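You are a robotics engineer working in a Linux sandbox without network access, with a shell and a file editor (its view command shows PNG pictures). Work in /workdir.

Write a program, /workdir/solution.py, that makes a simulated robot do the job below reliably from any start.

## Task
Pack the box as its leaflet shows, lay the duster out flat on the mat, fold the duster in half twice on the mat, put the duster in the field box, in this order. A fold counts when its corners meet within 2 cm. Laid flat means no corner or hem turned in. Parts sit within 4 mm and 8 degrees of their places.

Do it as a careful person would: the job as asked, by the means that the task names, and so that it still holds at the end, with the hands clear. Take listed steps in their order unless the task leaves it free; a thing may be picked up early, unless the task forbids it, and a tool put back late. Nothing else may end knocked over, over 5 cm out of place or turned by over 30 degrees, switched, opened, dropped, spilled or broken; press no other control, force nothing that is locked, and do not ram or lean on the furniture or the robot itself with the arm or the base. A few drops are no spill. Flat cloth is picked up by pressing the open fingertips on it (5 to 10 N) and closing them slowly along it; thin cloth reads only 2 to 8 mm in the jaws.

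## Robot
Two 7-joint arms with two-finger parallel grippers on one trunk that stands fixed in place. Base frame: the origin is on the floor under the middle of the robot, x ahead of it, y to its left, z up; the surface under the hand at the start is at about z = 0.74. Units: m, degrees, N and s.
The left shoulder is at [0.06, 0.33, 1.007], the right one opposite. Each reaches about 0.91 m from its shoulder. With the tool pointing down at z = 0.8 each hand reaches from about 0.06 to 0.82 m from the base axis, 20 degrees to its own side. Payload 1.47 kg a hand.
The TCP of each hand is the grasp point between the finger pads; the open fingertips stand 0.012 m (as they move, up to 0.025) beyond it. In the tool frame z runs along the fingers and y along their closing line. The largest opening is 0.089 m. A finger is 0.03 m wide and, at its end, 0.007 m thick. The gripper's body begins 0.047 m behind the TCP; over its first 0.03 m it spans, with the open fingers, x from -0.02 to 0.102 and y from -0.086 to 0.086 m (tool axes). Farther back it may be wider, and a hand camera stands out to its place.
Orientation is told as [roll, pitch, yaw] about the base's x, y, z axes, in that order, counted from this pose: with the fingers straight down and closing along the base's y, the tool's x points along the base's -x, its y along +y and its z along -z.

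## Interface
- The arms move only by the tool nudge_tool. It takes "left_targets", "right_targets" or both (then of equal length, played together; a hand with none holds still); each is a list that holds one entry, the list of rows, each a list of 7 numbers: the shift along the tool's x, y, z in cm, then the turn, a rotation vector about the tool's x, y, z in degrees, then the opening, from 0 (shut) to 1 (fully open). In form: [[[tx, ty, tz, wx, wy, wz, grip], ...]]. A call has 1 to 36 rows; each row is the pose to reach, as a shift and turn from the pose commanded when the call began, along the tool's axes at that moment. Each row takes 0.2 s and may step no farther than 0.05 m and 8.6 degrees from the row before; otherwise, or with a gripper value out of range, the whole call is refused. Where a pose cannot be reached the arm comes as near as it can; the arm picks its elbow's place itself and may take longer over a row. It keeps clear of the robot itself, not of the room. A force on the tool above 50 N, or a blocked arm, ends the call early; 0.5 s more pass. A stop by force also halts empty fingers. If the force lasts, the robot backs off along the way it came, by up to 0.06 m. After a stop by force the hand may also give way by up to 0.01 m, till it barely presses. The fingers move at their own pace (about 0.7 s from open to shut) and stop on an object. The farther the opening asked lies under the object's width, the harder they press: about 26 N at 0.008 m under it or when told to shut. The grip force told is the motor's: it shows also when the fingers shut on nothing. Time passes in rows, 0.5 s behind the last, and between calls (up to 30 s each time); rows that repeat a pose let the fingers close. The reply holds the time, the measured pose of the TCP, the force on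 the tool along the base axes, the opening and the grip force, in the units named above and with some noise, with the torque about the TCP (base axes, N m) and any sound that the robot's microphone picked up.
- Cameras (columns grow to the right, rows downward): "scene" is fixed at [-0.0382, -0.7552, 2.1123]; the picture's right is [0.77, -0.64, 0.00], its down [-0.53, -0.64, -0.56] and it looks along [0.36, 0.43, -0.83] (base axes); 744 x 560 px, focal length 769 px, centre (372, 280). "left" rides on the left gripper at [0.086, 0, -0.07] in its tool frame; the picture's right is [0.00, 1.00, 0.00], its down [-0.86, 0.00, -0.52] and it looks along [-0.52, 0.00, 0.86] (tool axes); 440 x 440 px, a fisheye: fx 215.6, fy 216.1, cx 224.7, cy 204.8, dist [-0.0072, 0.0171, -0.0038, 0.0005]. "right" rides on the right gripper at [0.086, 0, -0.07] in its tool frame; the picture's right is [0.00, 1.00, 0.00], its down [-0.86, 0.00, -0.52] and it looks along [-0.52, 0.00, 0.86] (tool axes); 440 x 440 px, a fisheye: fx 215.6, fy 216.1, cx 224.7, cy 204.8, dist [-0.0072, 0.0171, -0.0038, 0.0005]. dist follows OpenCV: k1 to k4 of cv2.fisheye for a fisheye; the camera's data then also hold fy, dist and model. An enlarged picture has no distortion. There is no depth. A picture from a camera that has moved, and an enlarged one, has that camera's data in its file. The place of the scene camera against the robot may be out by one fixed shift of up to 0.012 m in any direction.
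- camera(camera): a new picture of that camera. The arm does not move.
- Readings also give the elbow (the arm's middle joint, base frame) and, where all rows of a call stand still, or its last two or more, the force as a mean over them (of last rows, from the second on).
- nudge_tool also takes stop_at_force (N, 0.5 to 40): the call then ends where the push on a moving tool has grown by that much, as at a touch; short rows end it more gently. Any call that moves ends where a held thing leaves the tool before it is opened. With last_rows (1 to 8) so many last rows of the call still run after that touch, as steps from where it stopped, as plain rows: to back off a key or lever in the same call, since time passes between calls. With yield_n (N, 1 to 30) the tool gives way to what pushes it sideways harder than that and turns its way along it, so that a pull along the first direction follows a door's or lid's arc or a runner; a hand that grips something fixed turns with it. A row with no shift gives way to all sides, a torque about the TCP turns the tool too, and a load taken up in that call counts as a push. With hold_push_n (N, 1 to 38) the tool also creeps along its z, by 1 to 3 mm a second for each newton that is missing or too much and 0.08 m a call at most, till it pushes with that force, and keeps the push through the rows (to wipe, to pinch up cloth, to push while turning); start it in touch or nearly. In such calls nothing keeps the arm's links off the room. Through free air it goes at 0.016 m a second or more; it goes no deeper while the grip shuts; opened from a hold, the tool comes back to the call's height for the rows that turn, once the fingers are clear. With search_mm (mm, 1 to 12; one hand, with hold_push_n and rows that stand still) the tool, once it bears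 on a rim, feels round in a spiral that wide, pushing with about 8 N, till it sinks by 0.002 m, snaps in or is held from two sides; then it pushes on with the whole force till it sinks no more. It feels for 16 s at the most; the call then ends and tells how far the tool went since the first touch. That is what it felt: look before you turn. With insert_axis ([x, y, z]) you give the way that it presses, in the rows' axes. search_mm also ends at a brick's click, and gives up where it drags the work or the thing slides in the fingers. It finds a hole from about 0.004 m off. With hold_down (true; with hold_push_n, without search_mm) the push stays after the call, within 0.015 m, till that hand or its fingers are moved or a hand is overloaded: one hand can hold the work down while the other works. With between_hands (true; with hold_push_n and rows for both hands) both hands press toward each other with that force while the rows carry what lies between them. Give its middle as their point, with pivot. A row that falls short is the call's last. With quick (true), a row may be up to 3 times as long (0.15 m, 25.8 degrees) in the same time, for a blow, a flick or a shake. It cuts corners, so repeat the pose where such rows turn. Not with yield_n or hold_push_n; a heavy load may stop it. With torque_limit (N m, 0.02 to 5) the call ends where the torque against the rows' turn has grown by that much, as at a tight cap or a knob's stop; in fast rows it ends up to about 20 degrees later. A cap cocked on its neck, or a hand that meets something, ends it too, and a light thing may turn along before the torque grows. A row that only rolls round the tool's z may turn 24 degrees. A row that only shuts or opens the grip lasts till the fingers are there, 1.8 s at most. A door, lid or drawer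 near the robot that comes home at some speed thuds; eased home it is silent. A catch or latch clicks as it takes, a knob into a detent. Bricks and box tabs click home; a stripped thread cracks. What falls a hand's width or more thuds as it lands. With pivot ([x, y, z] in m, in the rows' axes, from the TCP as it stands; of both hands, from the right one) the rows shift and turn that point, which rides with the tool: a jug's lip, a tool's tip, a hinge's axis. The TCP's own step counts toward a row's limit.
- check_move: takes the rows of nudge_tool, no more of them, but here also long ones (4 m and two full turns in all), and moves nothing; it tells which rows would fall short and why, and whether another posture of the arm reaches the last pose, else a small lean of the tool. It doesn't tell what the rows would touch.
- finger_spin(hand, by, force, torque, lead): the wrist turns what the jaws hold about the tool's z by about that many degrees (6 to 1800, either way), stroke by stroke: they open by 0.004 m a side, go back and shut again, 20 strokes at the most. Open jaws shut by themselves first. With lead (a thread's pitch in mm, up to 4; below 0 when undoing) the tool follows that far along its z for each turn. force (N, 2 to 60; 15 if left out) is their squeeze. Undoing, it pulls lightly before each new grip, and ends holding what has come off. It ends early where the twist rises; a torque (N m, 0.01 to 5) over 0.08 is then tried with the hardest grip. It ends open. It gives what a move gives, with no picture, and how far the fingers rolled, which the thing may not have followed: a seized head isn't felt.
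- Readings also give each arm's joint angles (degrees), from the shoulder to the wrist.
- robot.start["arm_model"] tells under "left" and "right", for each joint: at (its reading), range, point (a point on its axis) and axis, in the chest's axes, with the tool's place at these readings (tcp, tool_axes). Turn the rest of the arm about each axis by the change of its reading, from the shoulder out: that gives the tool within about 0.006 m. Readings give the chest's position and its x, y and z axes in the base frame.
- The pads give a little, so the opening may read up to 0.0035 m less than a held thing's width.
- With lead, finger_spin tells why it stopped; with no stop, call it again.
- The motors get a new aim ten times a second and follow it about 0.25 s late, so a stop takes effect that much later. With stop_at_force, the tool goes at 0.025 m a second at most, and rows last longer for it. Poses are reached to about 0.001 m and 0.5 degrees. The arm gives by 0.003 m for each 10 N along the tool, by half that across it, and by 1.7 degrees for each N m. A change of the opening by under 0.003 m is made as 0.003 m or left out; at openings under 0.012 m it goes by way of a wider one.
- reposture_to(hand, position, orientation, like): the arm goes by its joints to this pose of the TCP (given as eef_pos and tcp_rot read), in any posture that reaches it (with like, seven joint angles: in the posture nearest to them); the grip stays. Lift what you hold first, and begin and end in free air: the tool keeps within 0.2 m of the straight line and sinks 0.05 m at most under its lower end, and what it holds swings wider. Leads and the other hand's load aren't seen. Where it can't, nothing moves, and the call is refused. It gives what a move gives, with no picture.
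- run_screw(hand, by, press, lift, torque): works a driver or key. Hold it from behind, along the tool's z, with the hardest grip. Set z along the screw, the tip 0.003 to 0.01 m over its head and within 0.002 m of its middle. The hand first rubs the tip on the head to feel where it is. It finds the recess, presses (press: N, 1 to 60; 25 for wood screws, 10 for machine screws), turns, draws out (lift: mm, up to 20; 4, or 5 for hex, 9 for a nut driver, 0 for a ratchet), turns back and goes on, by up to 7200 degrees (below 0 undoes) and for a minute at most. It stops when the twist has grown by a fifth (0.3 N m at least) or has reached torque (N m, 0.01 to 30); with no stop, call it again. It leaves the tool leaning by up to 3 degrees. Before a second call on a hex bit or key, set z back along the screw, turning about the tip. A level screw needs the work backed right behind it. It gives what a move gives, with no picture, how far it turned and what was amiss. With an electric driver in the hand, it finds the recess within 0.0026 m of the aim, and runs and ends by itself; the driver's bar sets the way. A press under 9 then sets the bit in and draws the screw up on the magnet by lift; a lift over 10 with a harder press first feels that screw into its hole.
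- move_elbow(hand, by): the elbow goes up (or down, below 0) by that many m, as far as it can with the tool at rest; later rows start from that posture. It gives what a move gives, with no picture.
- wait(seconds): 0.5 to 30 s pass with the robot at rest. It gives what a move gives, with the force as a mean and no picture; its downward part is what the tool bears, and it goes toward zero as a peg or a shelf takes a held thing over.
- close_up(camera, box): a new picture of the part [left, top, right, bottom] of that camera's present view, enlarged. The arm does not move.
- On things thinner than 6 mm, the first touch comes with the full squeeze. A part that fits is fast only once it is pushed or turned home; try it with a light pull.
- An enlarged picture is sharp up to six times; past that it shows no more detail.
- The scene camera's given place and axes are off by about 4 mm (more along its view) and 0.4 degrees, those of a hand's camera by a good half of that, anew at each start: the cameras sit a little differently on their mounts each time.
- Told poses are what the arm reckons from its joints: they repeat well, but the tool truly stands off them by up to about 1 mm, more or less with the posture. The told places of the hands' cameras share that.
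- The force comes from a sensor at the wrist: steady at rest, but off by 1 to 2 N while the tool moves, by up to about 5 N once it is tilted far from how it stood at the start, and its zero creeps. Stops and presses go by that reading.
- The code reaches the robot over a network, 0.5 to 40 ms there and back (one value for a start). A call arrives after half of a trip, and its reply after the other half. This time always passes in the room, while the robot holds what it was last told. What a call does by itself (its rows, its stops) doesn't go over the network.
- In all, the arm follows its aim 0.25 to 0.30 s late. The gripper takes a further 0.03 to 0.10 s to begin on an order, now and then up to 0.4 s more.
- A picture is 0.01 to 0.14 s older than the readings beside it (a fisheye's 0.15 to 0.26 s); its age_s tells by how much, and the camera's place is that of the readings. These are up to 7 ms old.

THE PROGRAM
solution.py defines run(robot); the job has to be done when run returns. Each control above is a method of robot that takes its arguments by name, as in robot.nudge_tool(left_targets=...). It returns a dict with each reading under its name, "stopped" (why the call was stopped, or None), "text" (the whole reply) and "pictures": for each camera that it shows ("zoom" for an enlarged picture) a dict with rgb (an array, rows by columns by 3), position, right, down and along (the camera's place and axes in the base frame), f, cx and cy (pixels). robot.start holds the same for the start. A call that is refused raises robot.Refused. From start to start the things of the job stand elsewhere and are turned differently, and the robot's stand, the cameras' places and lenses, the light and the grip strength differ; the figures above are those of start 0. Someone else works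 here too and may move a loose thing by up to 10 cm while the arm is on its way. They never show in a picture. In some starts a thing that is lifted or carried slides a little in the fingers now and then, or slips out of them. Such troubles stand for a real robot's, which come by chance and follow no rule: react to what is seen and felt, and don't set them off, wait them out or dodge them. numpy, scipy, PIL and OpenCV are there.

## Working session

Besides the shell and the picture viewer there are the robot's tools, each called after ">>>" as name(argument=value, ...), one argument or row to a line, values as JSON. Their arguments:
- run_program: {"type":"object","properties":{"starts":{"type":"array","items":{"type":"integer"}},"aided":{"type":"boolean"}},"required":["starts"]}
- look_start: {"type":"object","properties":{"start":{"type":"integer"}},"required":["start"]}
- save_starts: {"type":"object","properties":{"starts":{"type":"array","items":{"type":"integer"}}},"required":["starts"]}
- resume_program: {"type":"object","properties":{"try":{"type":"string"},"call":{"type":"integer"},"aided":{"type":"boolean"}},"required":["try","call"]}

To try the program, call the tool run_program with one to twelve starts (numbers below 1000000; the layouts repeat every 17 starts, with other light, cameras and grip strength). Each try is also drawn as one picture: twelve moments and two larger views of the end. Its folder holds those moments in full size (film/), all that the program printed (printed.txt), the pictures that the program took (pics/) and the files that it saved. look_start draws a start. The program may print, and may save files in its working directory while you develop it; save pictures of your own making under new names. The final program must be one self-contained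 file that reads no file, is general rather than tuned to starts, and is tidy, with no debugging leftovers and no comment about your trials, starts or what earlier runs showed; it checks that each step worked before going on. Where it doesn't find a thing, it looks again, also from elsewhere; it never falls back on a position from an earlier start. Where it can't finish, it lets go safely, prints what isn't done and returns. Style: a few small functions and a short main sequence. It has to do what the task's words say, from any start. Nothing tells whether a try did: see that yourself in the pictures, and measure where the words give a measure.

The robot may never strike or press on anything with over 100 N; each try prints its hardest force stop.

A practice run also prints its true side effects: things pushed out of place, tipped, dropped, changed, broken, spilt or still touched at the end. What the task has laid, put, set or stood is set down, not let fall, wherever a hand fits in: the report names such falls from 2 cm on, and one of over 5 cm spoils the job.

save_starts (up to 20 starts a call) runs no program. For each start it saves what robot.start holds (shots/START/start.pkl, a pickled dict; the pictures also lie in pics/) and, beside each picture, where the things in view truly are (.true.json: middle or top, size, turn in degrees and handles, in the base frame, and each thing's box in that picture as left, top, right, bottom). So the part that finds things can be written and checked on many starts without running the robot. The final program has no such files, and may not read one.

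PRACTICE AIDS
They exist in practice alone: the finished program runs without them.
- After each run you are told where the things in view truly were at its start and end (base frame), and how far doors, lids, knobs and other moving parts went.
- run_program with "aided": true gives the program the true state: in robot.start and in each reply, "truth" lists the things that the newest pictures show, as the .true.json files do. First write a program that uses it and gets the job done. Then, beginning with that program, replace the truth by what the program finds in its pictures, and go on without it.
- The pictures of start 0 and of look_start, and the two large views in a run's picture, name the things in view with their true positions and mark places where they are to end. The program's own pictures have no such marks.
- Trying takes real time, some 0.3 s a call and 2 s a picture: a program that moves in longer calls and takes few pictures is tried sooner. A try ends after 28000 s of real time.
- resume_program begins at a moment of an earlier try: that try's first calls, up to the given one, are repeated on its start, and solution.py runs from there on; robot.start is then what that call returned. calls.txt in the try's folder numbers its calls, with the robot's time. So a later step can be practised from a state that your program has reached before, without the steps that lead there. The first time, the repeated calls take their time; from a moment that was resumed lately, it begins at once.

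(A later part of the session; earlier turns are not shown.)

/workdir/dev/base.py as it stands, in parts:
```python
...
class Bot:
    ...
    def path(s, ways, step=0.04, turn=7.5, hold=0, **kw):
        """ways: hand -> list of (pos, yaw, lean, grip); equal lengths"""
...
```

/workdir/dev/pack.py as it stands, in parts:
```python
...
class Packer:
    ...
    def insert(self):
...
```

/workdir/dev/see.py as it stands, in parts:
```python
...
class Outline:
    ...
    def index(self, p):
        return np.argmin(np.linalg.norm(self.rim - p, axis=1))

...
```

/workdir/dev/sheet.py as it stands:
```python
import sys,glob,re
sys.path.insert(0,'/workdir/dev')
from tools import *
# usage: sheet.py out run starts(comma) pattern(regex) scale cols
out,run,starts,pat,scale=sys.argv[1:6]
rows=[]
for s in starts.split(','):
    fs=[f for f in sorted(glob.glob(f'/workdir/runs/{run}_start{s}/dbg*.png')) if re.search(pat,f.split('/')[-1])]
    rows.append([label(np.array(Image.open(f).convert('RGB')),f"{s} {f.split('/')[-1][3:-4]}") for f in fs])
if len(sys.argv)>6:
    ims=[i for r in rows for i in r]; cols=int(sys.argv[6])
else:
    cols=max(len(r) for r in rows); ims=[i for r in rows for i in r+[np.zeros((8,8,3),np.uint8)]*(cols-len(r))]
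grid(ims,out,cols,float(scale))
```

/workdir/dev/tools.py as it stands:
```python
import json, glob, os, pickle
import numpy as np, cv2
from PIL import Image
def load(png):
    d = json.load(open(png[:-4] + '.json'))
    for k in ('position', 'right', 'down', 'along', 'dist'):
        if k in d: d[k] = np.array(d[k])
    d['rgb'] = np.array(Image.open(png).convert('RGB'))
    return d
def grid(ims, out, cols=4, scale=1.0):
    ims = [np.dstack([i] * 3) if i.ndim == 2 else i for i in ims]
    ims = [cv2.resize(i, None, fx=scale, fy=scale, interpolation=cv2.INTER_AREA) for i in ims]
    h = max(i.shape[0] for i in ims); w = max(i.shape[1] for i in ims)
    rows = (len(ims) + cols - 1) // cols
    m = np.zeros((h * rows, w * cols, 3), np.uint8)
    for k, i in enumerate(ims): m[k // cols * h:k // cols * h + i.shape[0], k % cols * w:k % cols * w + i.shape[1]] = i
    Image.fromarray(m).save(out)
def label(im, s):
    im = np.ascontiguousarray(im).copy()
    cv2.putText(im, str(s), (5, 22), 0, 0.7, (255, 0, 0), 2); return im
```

View /workdir/tmp/m.png

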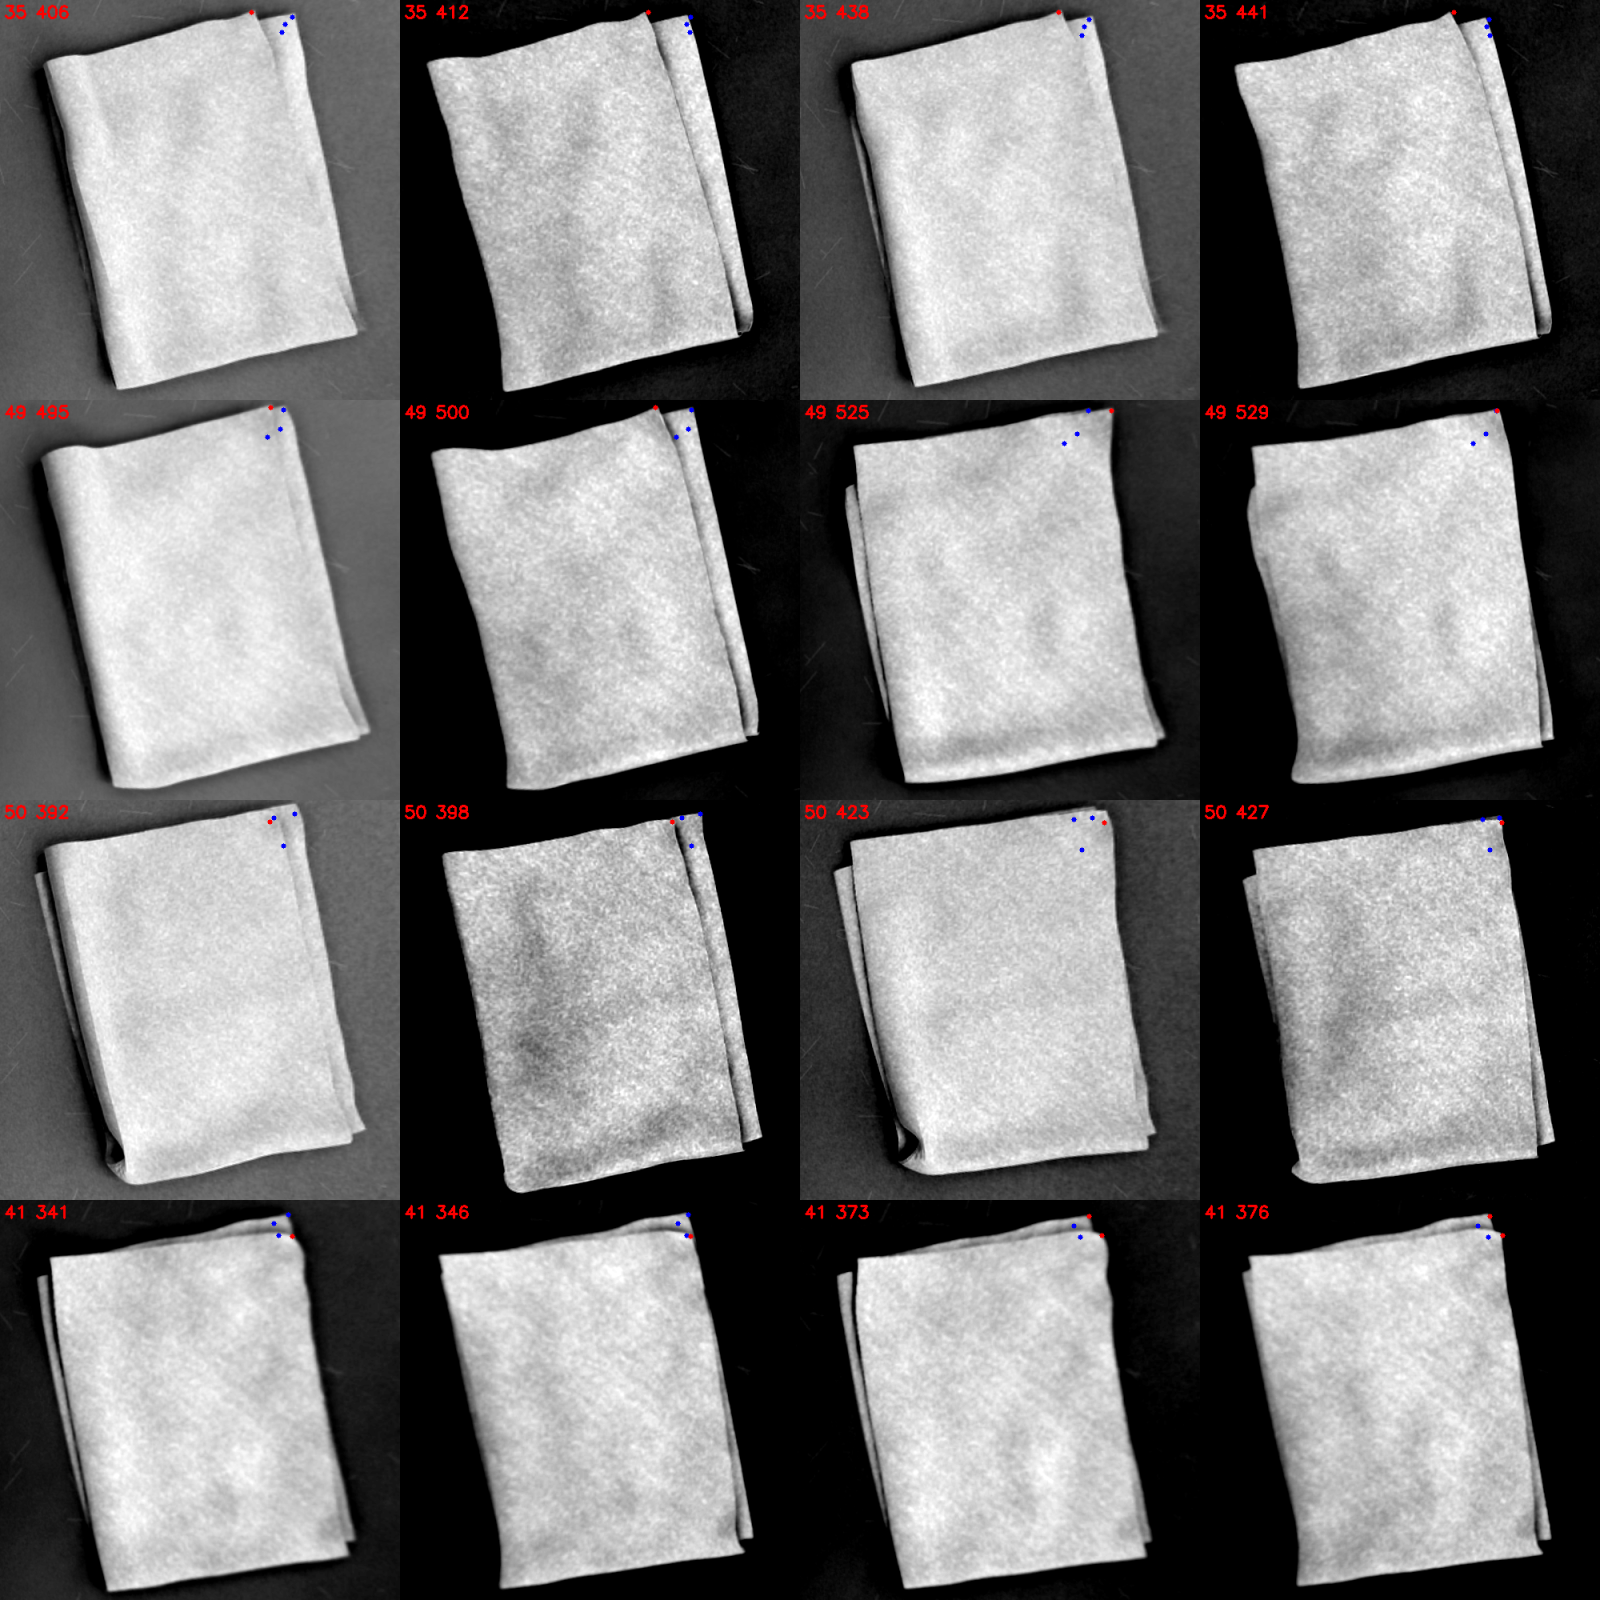

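```bash
cd /workdir && ls runs/*/dbg*corner* | sed 's/.dbg.*//' | uniq -c; grep -n -A14 'STAGE fold 41[0-9]' runs/088_start35/log.txt | cut -c1-260 | head -30; python3 dev/rel.py 085 086 087 | grep -E 'start|strip|down|fold|stowed' | cut -c1-110
```

```text
      2 runs/018_start0
      3 runs/018_start10
      2 runs/018_start11
      2 runs/018_start2
      1 runs/018_start4
      2 runs/018_start6
      2 runs/018_start7
      2 runs/019_start0
      2 runs/019_start10
      1 runs/019_start11
      1 runs/019_start2
      2 runs/019_start3
      2 runs/019_start4
      2 runs/019_start5
      2 runs/019_start7
      2 runs/019_start8
      2 runs/019_start9
      2 runs/020_start1
      1 runs/020_start10
      1 runs/020_start11
      2 runs/020_start3
      2 runs/020_start5
      1 runs/020_start6
      1 runs/020_start7
      1 runs/020_start8
      3 runs/020_start9
      2 runs/065_start0
      2 runs/065_start1
      2 runs/065_start11
      2 runs/065_start14
      2 runs/065_start15
      2 runs/065_start2
      2 runs/065_start3
      2 runs/065_start4
      2 runs/065_start7
355:STAGE fold 412 s [0.21 0.16] d [5, 6, 10, 24, 26, 27] top 0.761 open 0.26
356-corners fold [[0.575, -0.045, 0.749], [0.577, -0.019, 0.751], [0.568, -0.043, 0.741], [0.571, -0.042, 0.747]]
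357-TRACE fold 12.7 [[160, 114, 9], [168, 139, 11], [154, 118, 1], [157, 118, 7]] hands [[60.1, 158.2], [-60.1, -158.2]]
358-  [1364s sim 415.0] 9 rows l [0.5084, 0.0853, 0.8885] [-0.4, 0.0, -112.4] F [-0.7, -0.1, -0.2] w 0.0157 e [0.11, 0.16, 1.25] q7 73 | r [0.5217, -0.067, 0.8918] [0.0, -0.1, 116.7] F [0.1, -0.4, 0.2] w 0.016 e [0.17, -0.25, 1.27] q7 90
359-  [1366s sim 416.1] 2 rows l [0.5171, 0.1093, 0.8612] [0.1, 0.0, -77.2] F [-1.1, -0.4, -0.3] w 0.0 e [0.11, 0.14, 1.23] q7 100 | r [0.5428, -0.0007, 0.8625] [-0.3, 0.1, 102.9] F [0.1, -0.4, -0.5] w 0.0 e [0.2, -0.21, 1.24] q7 107
360-ELBOW left [0.1531, 0.2359, 1.274] 417.5
361-  [1376s sim 419.5] 3 rows l [0.5178, 0.109, 0.7722] [0.1, 0.0, -77.2] F [-0.5, 0.0, 0.4] w 0.0 e [0.18, 0.2, 1.24] q7 114 | r [0.5416, -0.0004, 0.7718] [0.1, 0.0, 102.4] F [0.1, -0.7, -0.3] w 0.0 e [0.22, -0.19, 1.21] q7 106
362-  [1383s sim 420.9] 4 rows l [0.5178, 0.1093, 0.7684] [0.2, -0.1, -77.3] F [-0.7, -0.9, 2.4] w 0.0 e [0.19, 0.2, 1.24] q7 113 | r [0.5433, -0.0009, 0.7688] [0.1, 0.0, 102.9] F [-1.1, -1.4, 3.9] w 0.0 e [0.22, -0.19, 1.21] q7 106
363-  [1392s sim 422.2] 4 rows l [0.5179, 0.1092, 0.7677] [0.3, -0.5, -77.2] F [-2.4, -0.1, 9.0] w 0.0 e [0.19, 0.2, 1.24] q7 113 | r [0.5432, -0.0009, 0.7688] [0.1, 0.0, 102.9] F [-1.2, -1.3, 3.5] w 0.0 e [0.22, -0.19, 1.21] q7 106
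364-  [1408s sim 424.6] 9 rows l [0.5182, 0.109, 0.7677] [0.0, -0.4, -77.2] F [-2.5, 0.0, 9.9] w 0.0 e [0.19, 0.2, 1.24] q7 113 | r [0.5545, -0.0365, 0.7692] [0.0, -0.3, 103.0] F [-0.9, 1.9, 2.5] w 0.0 e [0.23, -0.2, 1.22] q7 101
365-  [1413s sim 425.7] 2 rows l [0.5174, 0.1093, 0.8523] [-0.1, 0.0, -77.2] F [-0.7, -0.1, -0.3] w 0.0 e [0.16, 0.23, 1.27] q7 119 | r [0.555, -0.0387, 0.857] [0.0, 0.0, 102.9] F [0.2, -0.5, -0.4] w 0.0 e [0.2, -0.22, 1.24] q7 103
366-  [1416s sim 428.1] 8 rows l [0.518, 0.1096, 0.8521] [-0.1, 0.0, -77.2] F [-0.6, -0.1, -0.3] w 0.0 e [0.16, 0.23, 1.27] q7 119 | r [0.4828, -0.469, 1.1407] [-0.1, 0.0, 90.0] F [0.1, -0.6, -0.3] w 0.0887 e [0.08, -0.35, 1.3] q7 74
367-  picture TRUTH [[0.576, -0.044, 0.748], [0.579, -0.023, 0.752], [0.568, -0.043, 0.741], [0.572, -0.042, 0.746]] open 0.26 top 0.758
368-  [1421s sim 430.7] 9 rows l [0.5179, 0.1094, 0.8521] [-0.1, 0.0, -77.2] F [-0.6, -0.2, -0.2] w 0.0 e [0.16, 0.23, 1.27] q7 119 | r [0.4774, -0.3803, 1.0043] [0.0, -0.2, -108.0] F [0.5, -0.4, -0.1] w 0.0887 e [0.05, -0.38, 1.3] q7 -69
369-  [1422s sim 431.9] 3 rows l [0.5179, 0.1095, 0.8521] [-0.1, 0.0, -77.2] F [-0.6, -0.2, -0.3] w 0.0 e [0.16, 0.23, 1.27] q7 119 | r [0.4775, -0.3714, 0.99] [-0.2, 0.3, -90.1] F [0.2, -0.5, -0.3] w 0.0887 e [0.06, -0.39, 1.3] q7 -86
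085_start7
    strip  BO-BI [-6, -6, 4] TO-TI [-12, -3, -2] [2, 3, 0, 1]
    down         BO [-21, -19, 4]    TI [4, -8, 10]      TO [-12, -4, 9]     BIz  7 xy 28 3d 28
086_start7
    strip  BO-BI [-6, -5, 4] TO-TI [-12, -3, -2] [2, 3, 0, 1]
087_start1
    strip  BO-BI [-3, -2, 2] TO-TI [-6, 2, 12] [0, 1, 2, 3]
```

```bash
cd /workdir && python3 dev/sheet.py tmp/m.png 065 0,1,11,14,15,2,3,4,7 'corner' 0.38 6; for s in 0 1 11 14 15 2 3 4 7; do grep STAGE runs/065_start$s/log.txt | tail -2 | head -1| cut -c1-100; done; python3 dev/rel.py 07{0,1,2,3,4,5,6,7,8,9} 08{0,1,2,3,4} 2>/dev/null| grep -E 'start|down|fold' | cut -c1-110
```

```text
STAGE fold 266 s [0.217 0.165] d [9, 23, 27, 27, 46, 49] top 0.764 open 0.28
STAGE fold 239 s [0.213 0.162] d [4, 19, 20, 31, 37, 38] top 0.762 open 0.27
STAGE fold 251 s [0.217 0.165] d [13, 15, 15, 17, 24, 25] top 0.764 open 0.27
STAGE fold 270 s [0.21  0.157] d [4, 15, 15, 18, 21, 22] top 0.761 open 0.26
STAGE fold 419 s [0.213 0.161] d [9, 16, 21, 24, 26, 26] top 0.765 open 0.26
STAGE fold 253 s [0.216 0.161] d [8, 15, 23, 24, 25, 29] top 0.765 open 0.26
STAGE fold 254 s [0.212 0.16 ] d [9, 16, 18, 18, 20, 20] top 0.765 open 0.27
STAGE fold 229 s [0.209 0.16 ] d [9, 12, 12, 13, 17, 21] top 0.762 open 0.26
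STAGE fold 221 s [0.212 0.161] d [16, 21, 22, 32, 32, 47] top 0.765 open 0.27
070_start7
071_start1
072_start7
073_start1
074_start1
075_start1
    down         BO [-19, -4, 35]    TI [5, -3, 24]      TO [21, -3, 39]     BIz 25 xy 40 3d 40
076_start1
077_start7
078_start7
079_start7
080_start7
081_start7
082_start7
083_start7
    down         BO [-17, -10, 7]    TI [-1, -12, 14]    TO [-10, -8, 13]    BIz  9 xy 20 3d 20
084_start1
    down         BO [-11, -2, 1]     TI [2, -4, 3]       TO [2, 14, 17]      BIz  1 xy 21 3d 26
```

View /workdir/tmp/m.png

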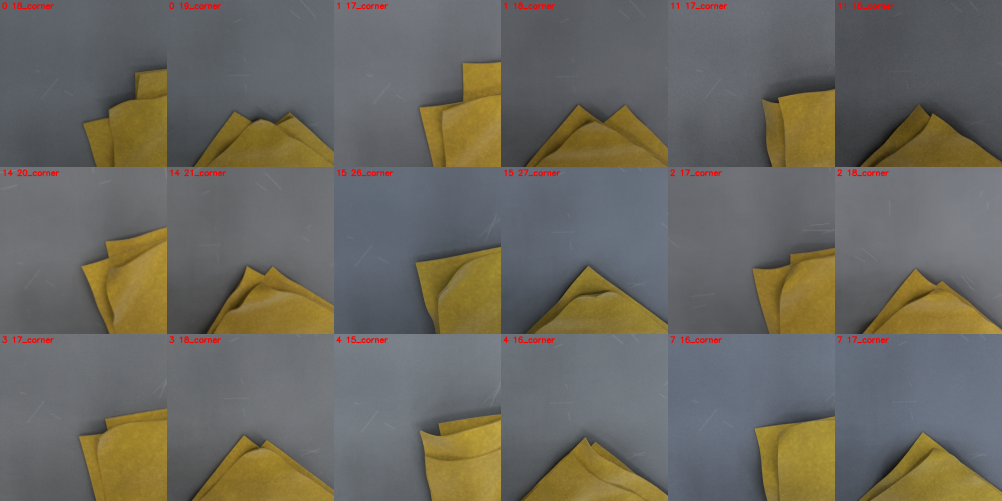

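```bash
cd /workdir && cat > dev/hg.py <<'EOF'
import sys,re,ast,numpy as np
run=sys.argv[1]
for s in sys.argv[2].split(','):
    print('==',s); last=None;T=None
    for l in open(f'/workdir/runs/{run}_start{s}/log.txt'):
        m=re.search(r'sim ([\d.]+)\].* l (\[.*?\]) .*? w ([\d.]+) .* r (\[.*?\]) .*? w ([\d.]+) ',l)
        if m: last=(float(m[1]),np.array(ast.literal_eval(m[2])),np.array(ast.literal_eval(m[4])),m[3],m[5])
        if 'TRUTH' in l: T=np.array(ast.literal_eval(l[l.index('[['):l.index(']]')+2]))
        if l.startswith('hang'):
            h=1 if last[1][2]>last[2][2] else 2
            tip=last[h]-[0,0,0.024]
            print(f'{last[0]:.0f}',l[:10].strip(),'lr'[h-1],last[2+h],'z below',((tip[2]-T[:,2])*1000).round().astype(int),'dist',(np.linalg.norm(T-tip,axis=1)*1000).round().astype(int))
        if l.startswith(('THIRD','REPORT','stretched')): print('   ',l[:110].strip())
EOF
python3 dev/hg.py 088 39,40,44,35,49 | grep -v -E 'redrawn|ironed'; python3 dev/sheet.py tmp/m.png 088 44,39 'trail|_W|unfurled' 0.36 7
```

```text
== 39
    REPORT None 149 s share 0.189 off 126 bias 2 gaps [306, 217, 171, 0] true [325, 298, 189, 11] 0.17 0.827
165 hang 0.298 l 0.0056 z below [  5   6 311 251] dist [ 92  21 311 273]
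185 hang 0.408 r 0.0024 z below [372 404 138  75] dist [383 405 143  82]
206 hang 0.444 l 0.0032 z below [ 71  50 409 406] dist [ 80  58 415 412]
226 hang 0.424 r 0.0029 z below [368 406 183 -19] dist [372 411 196  81]
245 hang 0.434 l 0.0036 z below [112  61 399 419] dist [119  80 400 419]
    stretched 0.374 0.345
    THIRD 0.397 []
    stretched 0.362 0.415
    REPORT unfurled 309 s share 0.623 off 141 bias -40 gaps [40, 1, 169, 19] true [38, -2, 264, 13] 0.6 0.769
    REPORT failed 395 s share 0.524 off 155 bias 131 gaps [1, 12, 257, 91] true [2, 15, 384, 145] 0.52 0.79
415 hang 0.426 r 0.0029 z below [-13 233 461 344] dist [ 38 238 465 347]
434 hang 0.488 l 0.0029 z below [494 375   0 265] dist [498 379   7 271]
    REPORT failed 479 s share 0.245 off 128 bias 13 gaps [299, 326, 1, 6] true [319, 320, 67, 13] 0.25 0.791
495 hang 0.22 l 0.006 z below [171  90 184  30] dist [180 104 214  64]
524 hang 0.528 r 0.0024 z below [  1 274 463 346] dist [  7 278 475 357]
    stretched 0.468 0.47
    THIRD 0.347 [np.float64(0.05), np.float64(0.01)]
    stretched 0.328 0.358
    REPORT unfurled 588 s share 0.943 off 27 bias 23 gaps [15, 10, 3, 30] true [21, 5, -1, 29] 0.91 0.765
== 40
    REPORT None 118 s share 0.183 off 121 bias 6 gaps [149, 301, 19, 218] true [159, 302, 33, 248] 0.18 0.808
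133 hang 0.356 l 0.0044 z below [ 13 124 370 291] dist [ 20 126 372 297]
154 hang 0.426 r 0.0027 z below [384 345   0 -18] dist [388 352  14  35]
175 hang 0.490 l 0.0027 z below [ 19 210 452 354] dist [ 28 217 457 359]
    stretched 0.43 0.396
    THIRD 0.374 []
    stretched 0.348 0.353
    REPORT unfurled 239 s share 0.836 off 70 bias -1 gaps [93, 23, 32, 2] true [102, 18, 63, -6] 0.82 0.774
    REPORT None 432 s share 0.35 off 111 bias 6 gaps [200, 7, 210, 2] true [233, 58, 243, 50] 0.35 0.764
455 hang 0.404 r 0.0027 z below [399 394  82  93] dist [401 396  95  96]
474 hang 0.430 l 0.0027 z below [137  34 389 421] dist [146  54 389 429]
494 hang 0.436 r 0.0036 z below [360 418 173  16] dist [361 419 197  16]
516 hang 0.404 l 0.0027 z below [117  88 387 370] dist [121  97 389 377]
538 hang 0.512 r 0.0032 z below [342 445 232 -22] dist [365 457 235  23]
    stretched 0.452 0.428
    THIRD 0.238 [np.float64(0.052), np.float64(0.039)]
    stretched 0.21 0.231
    REPORT unfurled 600 s share 0.628 off 87 bias 9 gaps [107, 23, 101, 42] true [163, 38, 100, 31] 0.63 0.773
== 44
    REPORT None 273 s share 0.194 off 120 bias -23 gaps [338, 274, 113, 4] true [344, 331, 123, 77] 0.2 0.8
287 hang 0.420 l 0.0025 z below [  3 254 442 326] dist [ 17 255 447 327]
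307 hang 0.446 r 0.0035 z below [398 387  -7 145] dist [413 391  38 147]
326 hang 0.438 l 0.0027 z below [-14 236 470 344] dist [ 15 244 471 355]
346 hang 0.440 r 0.004 z below [429 385  -4 162] dist [432 386  66 198]
    stretched 0.38 0.355
    THIRD 0.393 []
    stretched 0.361 0.4
    REPORT unfurled 406 s share 0.584 off 154 bias -9 gaps [65, 2, 178, 32] true [79, -3, 243, 38] 0.57 0.771
426 hang 0.22 l 0.0027 z below [ 82 209 179 203] dist [114 215 181 204]
446 hang 0.400 r 0.0027 z below [351 345 -10  -2] dist [357 369  15  20]
467 hang 0.424 l 0.0032 z below [129  11 324 382] dist [159  42 337 392]
488 hang 0.400 r 0.0035 z below [380 388 144  43] dist [380 392 162  51]
509 hang 0.412 l 0.0112 z below [115  51 375 385] dist [141  57 378 392]
    stretched 0.352 0.391
    THIRD 0.406 []
    stretched 0.376 0.392
    REPORT unfurled 572 s share 0.643 off 126 bias -7 gaps [97, 17, 158, 19] true [135, 9, 266, 10] 0.62 0.783
== 35
    REPORT None 121 s share 0.185 off 114 bias 121 gaps [6, 226, 128, 347] true [89, 230, 117, 387] 0.2 0.812
135 hang 0.342 l 0.0043 z below [  2  13 324 289] dist [ 43  38 338 289]
168 hang 0.492 r 0.0023 z below [469 356  -1 253] dist [473 365   9 267]
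    stretched 0.432 0.468
    THIRD 0.376 [np.float64(0.023), np.float64(0.014)]
    stretched 0.354 0.338
    REPORT unfurled 244 s share 0.901 off 47 bias 0 gaps [43, 4, 36, 4] true [39, -1, 37, 6] 0.89 0.765
== 49
    REPORT None 171 s share 0.173 off 129 bias -5 gaps [304, 328, 24, 67] true [340, 338, 40, 69] 0.18 0.815
186 hang 0.352 l 0.0038 z below [ -8 138 364 253] dist [ 45 140 376 276]
207 hang 0.452 r 0.0026 z below [444 393   6 184] dist [454 394  74 204]
228 hang 0.444 l 0.0109 z below [ -8 207 450 357] dist [ 21 212 452 374]
249 hang 0.470 r 0.0019 z below [493 351   1 264] dist [494 365  11 282]
    stretched 0.41 0.468
    THIRD 0.364 []
    stretched 0.339 0.351
    REPORT unfurled 311 s share 0.812 off 70 bias 33 gaps [91, 5, 33, 0] true [100, 2, 26, 5] 0.78 0.771
```

View /workdir/tmp/m.png

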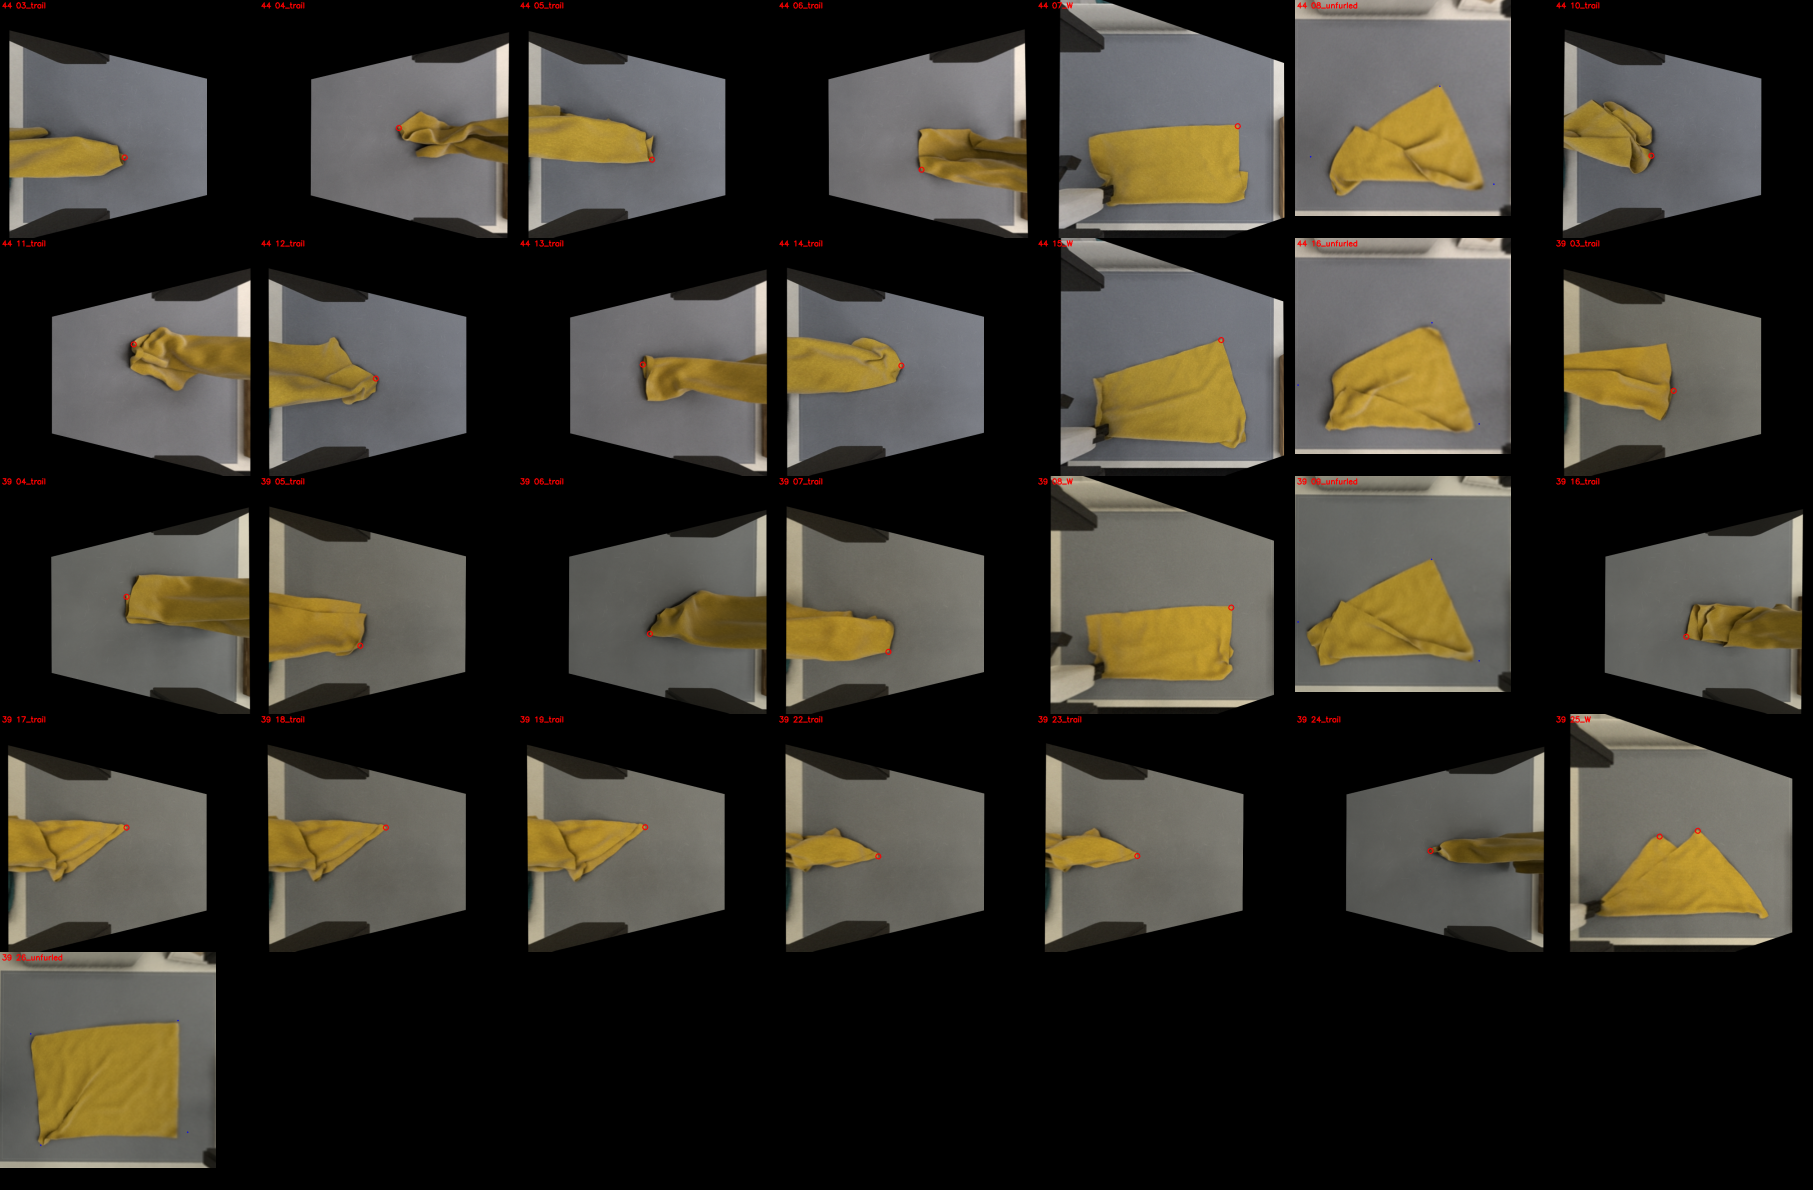

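```bash
cd /workdir && cat > dev/cg.py <<'EOF'
import sys,glob,re,ast
sys.path.insert(0,'/workdir/dev')
from tools import *
import cv2
ims=[]
for run in sys.argv[1:]:
  for d in sorted(glob.glob(f'/workdir/runs/{run}_start*')):
    R=[l for l in open(d+'/log.txt') if l.startswith('REPORT')]
    F=[f for f in sorted(glob.glob(d+'/dbg*')) if re.search('_(None|unfurled|redrawn|ironed|failed|misplaced).png',f)]
    for l,f in zip(R,F):
        if 'true' not in l: continue
        share=float(l.split('share ')[1].split()[0]); g=ast.literal_eval(re.search(r'gaps (\[.*?\])',l)[1]); t=ast.literal_eval(re.search(r'true (\[.*?\])',l)[1])
        if share<0.975: continue
        im=np.array(Image.open(f).convert('RGB'))
        n,_,st,c=cv2.connectedComponentsWithStats(np.uint8((im==[0,0,255]).all(2)))
        c=c[1:]
        if len(c)!=4: continue
        m=c.mean(0); c=sorted(c,key=lambda p:(p[1]>m[1],p[0]>m[0]))
        for p,a,b in zip(c,g,t):
            if a>=10:
                P=np.pad(im,((60,60),(60,60),(0,0))); q=(p+0.08*(m-p)).astype(int)+60
                ims.append(label(cv2.resize(P[q[1]-40:q[1]+40,q[0]-40:q[0]+40],None,fx=2,fy=2,interpolation=cv2.INTER_CUBIC),f"{d.split('start')[1]}{l.split()[1][0]} {a} {b}"))
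grid(ims,'/workdir/tmp/m.png',10,1.0)
EOF
python3 dev/cg.py 088 065
```

```text
(no output)
```

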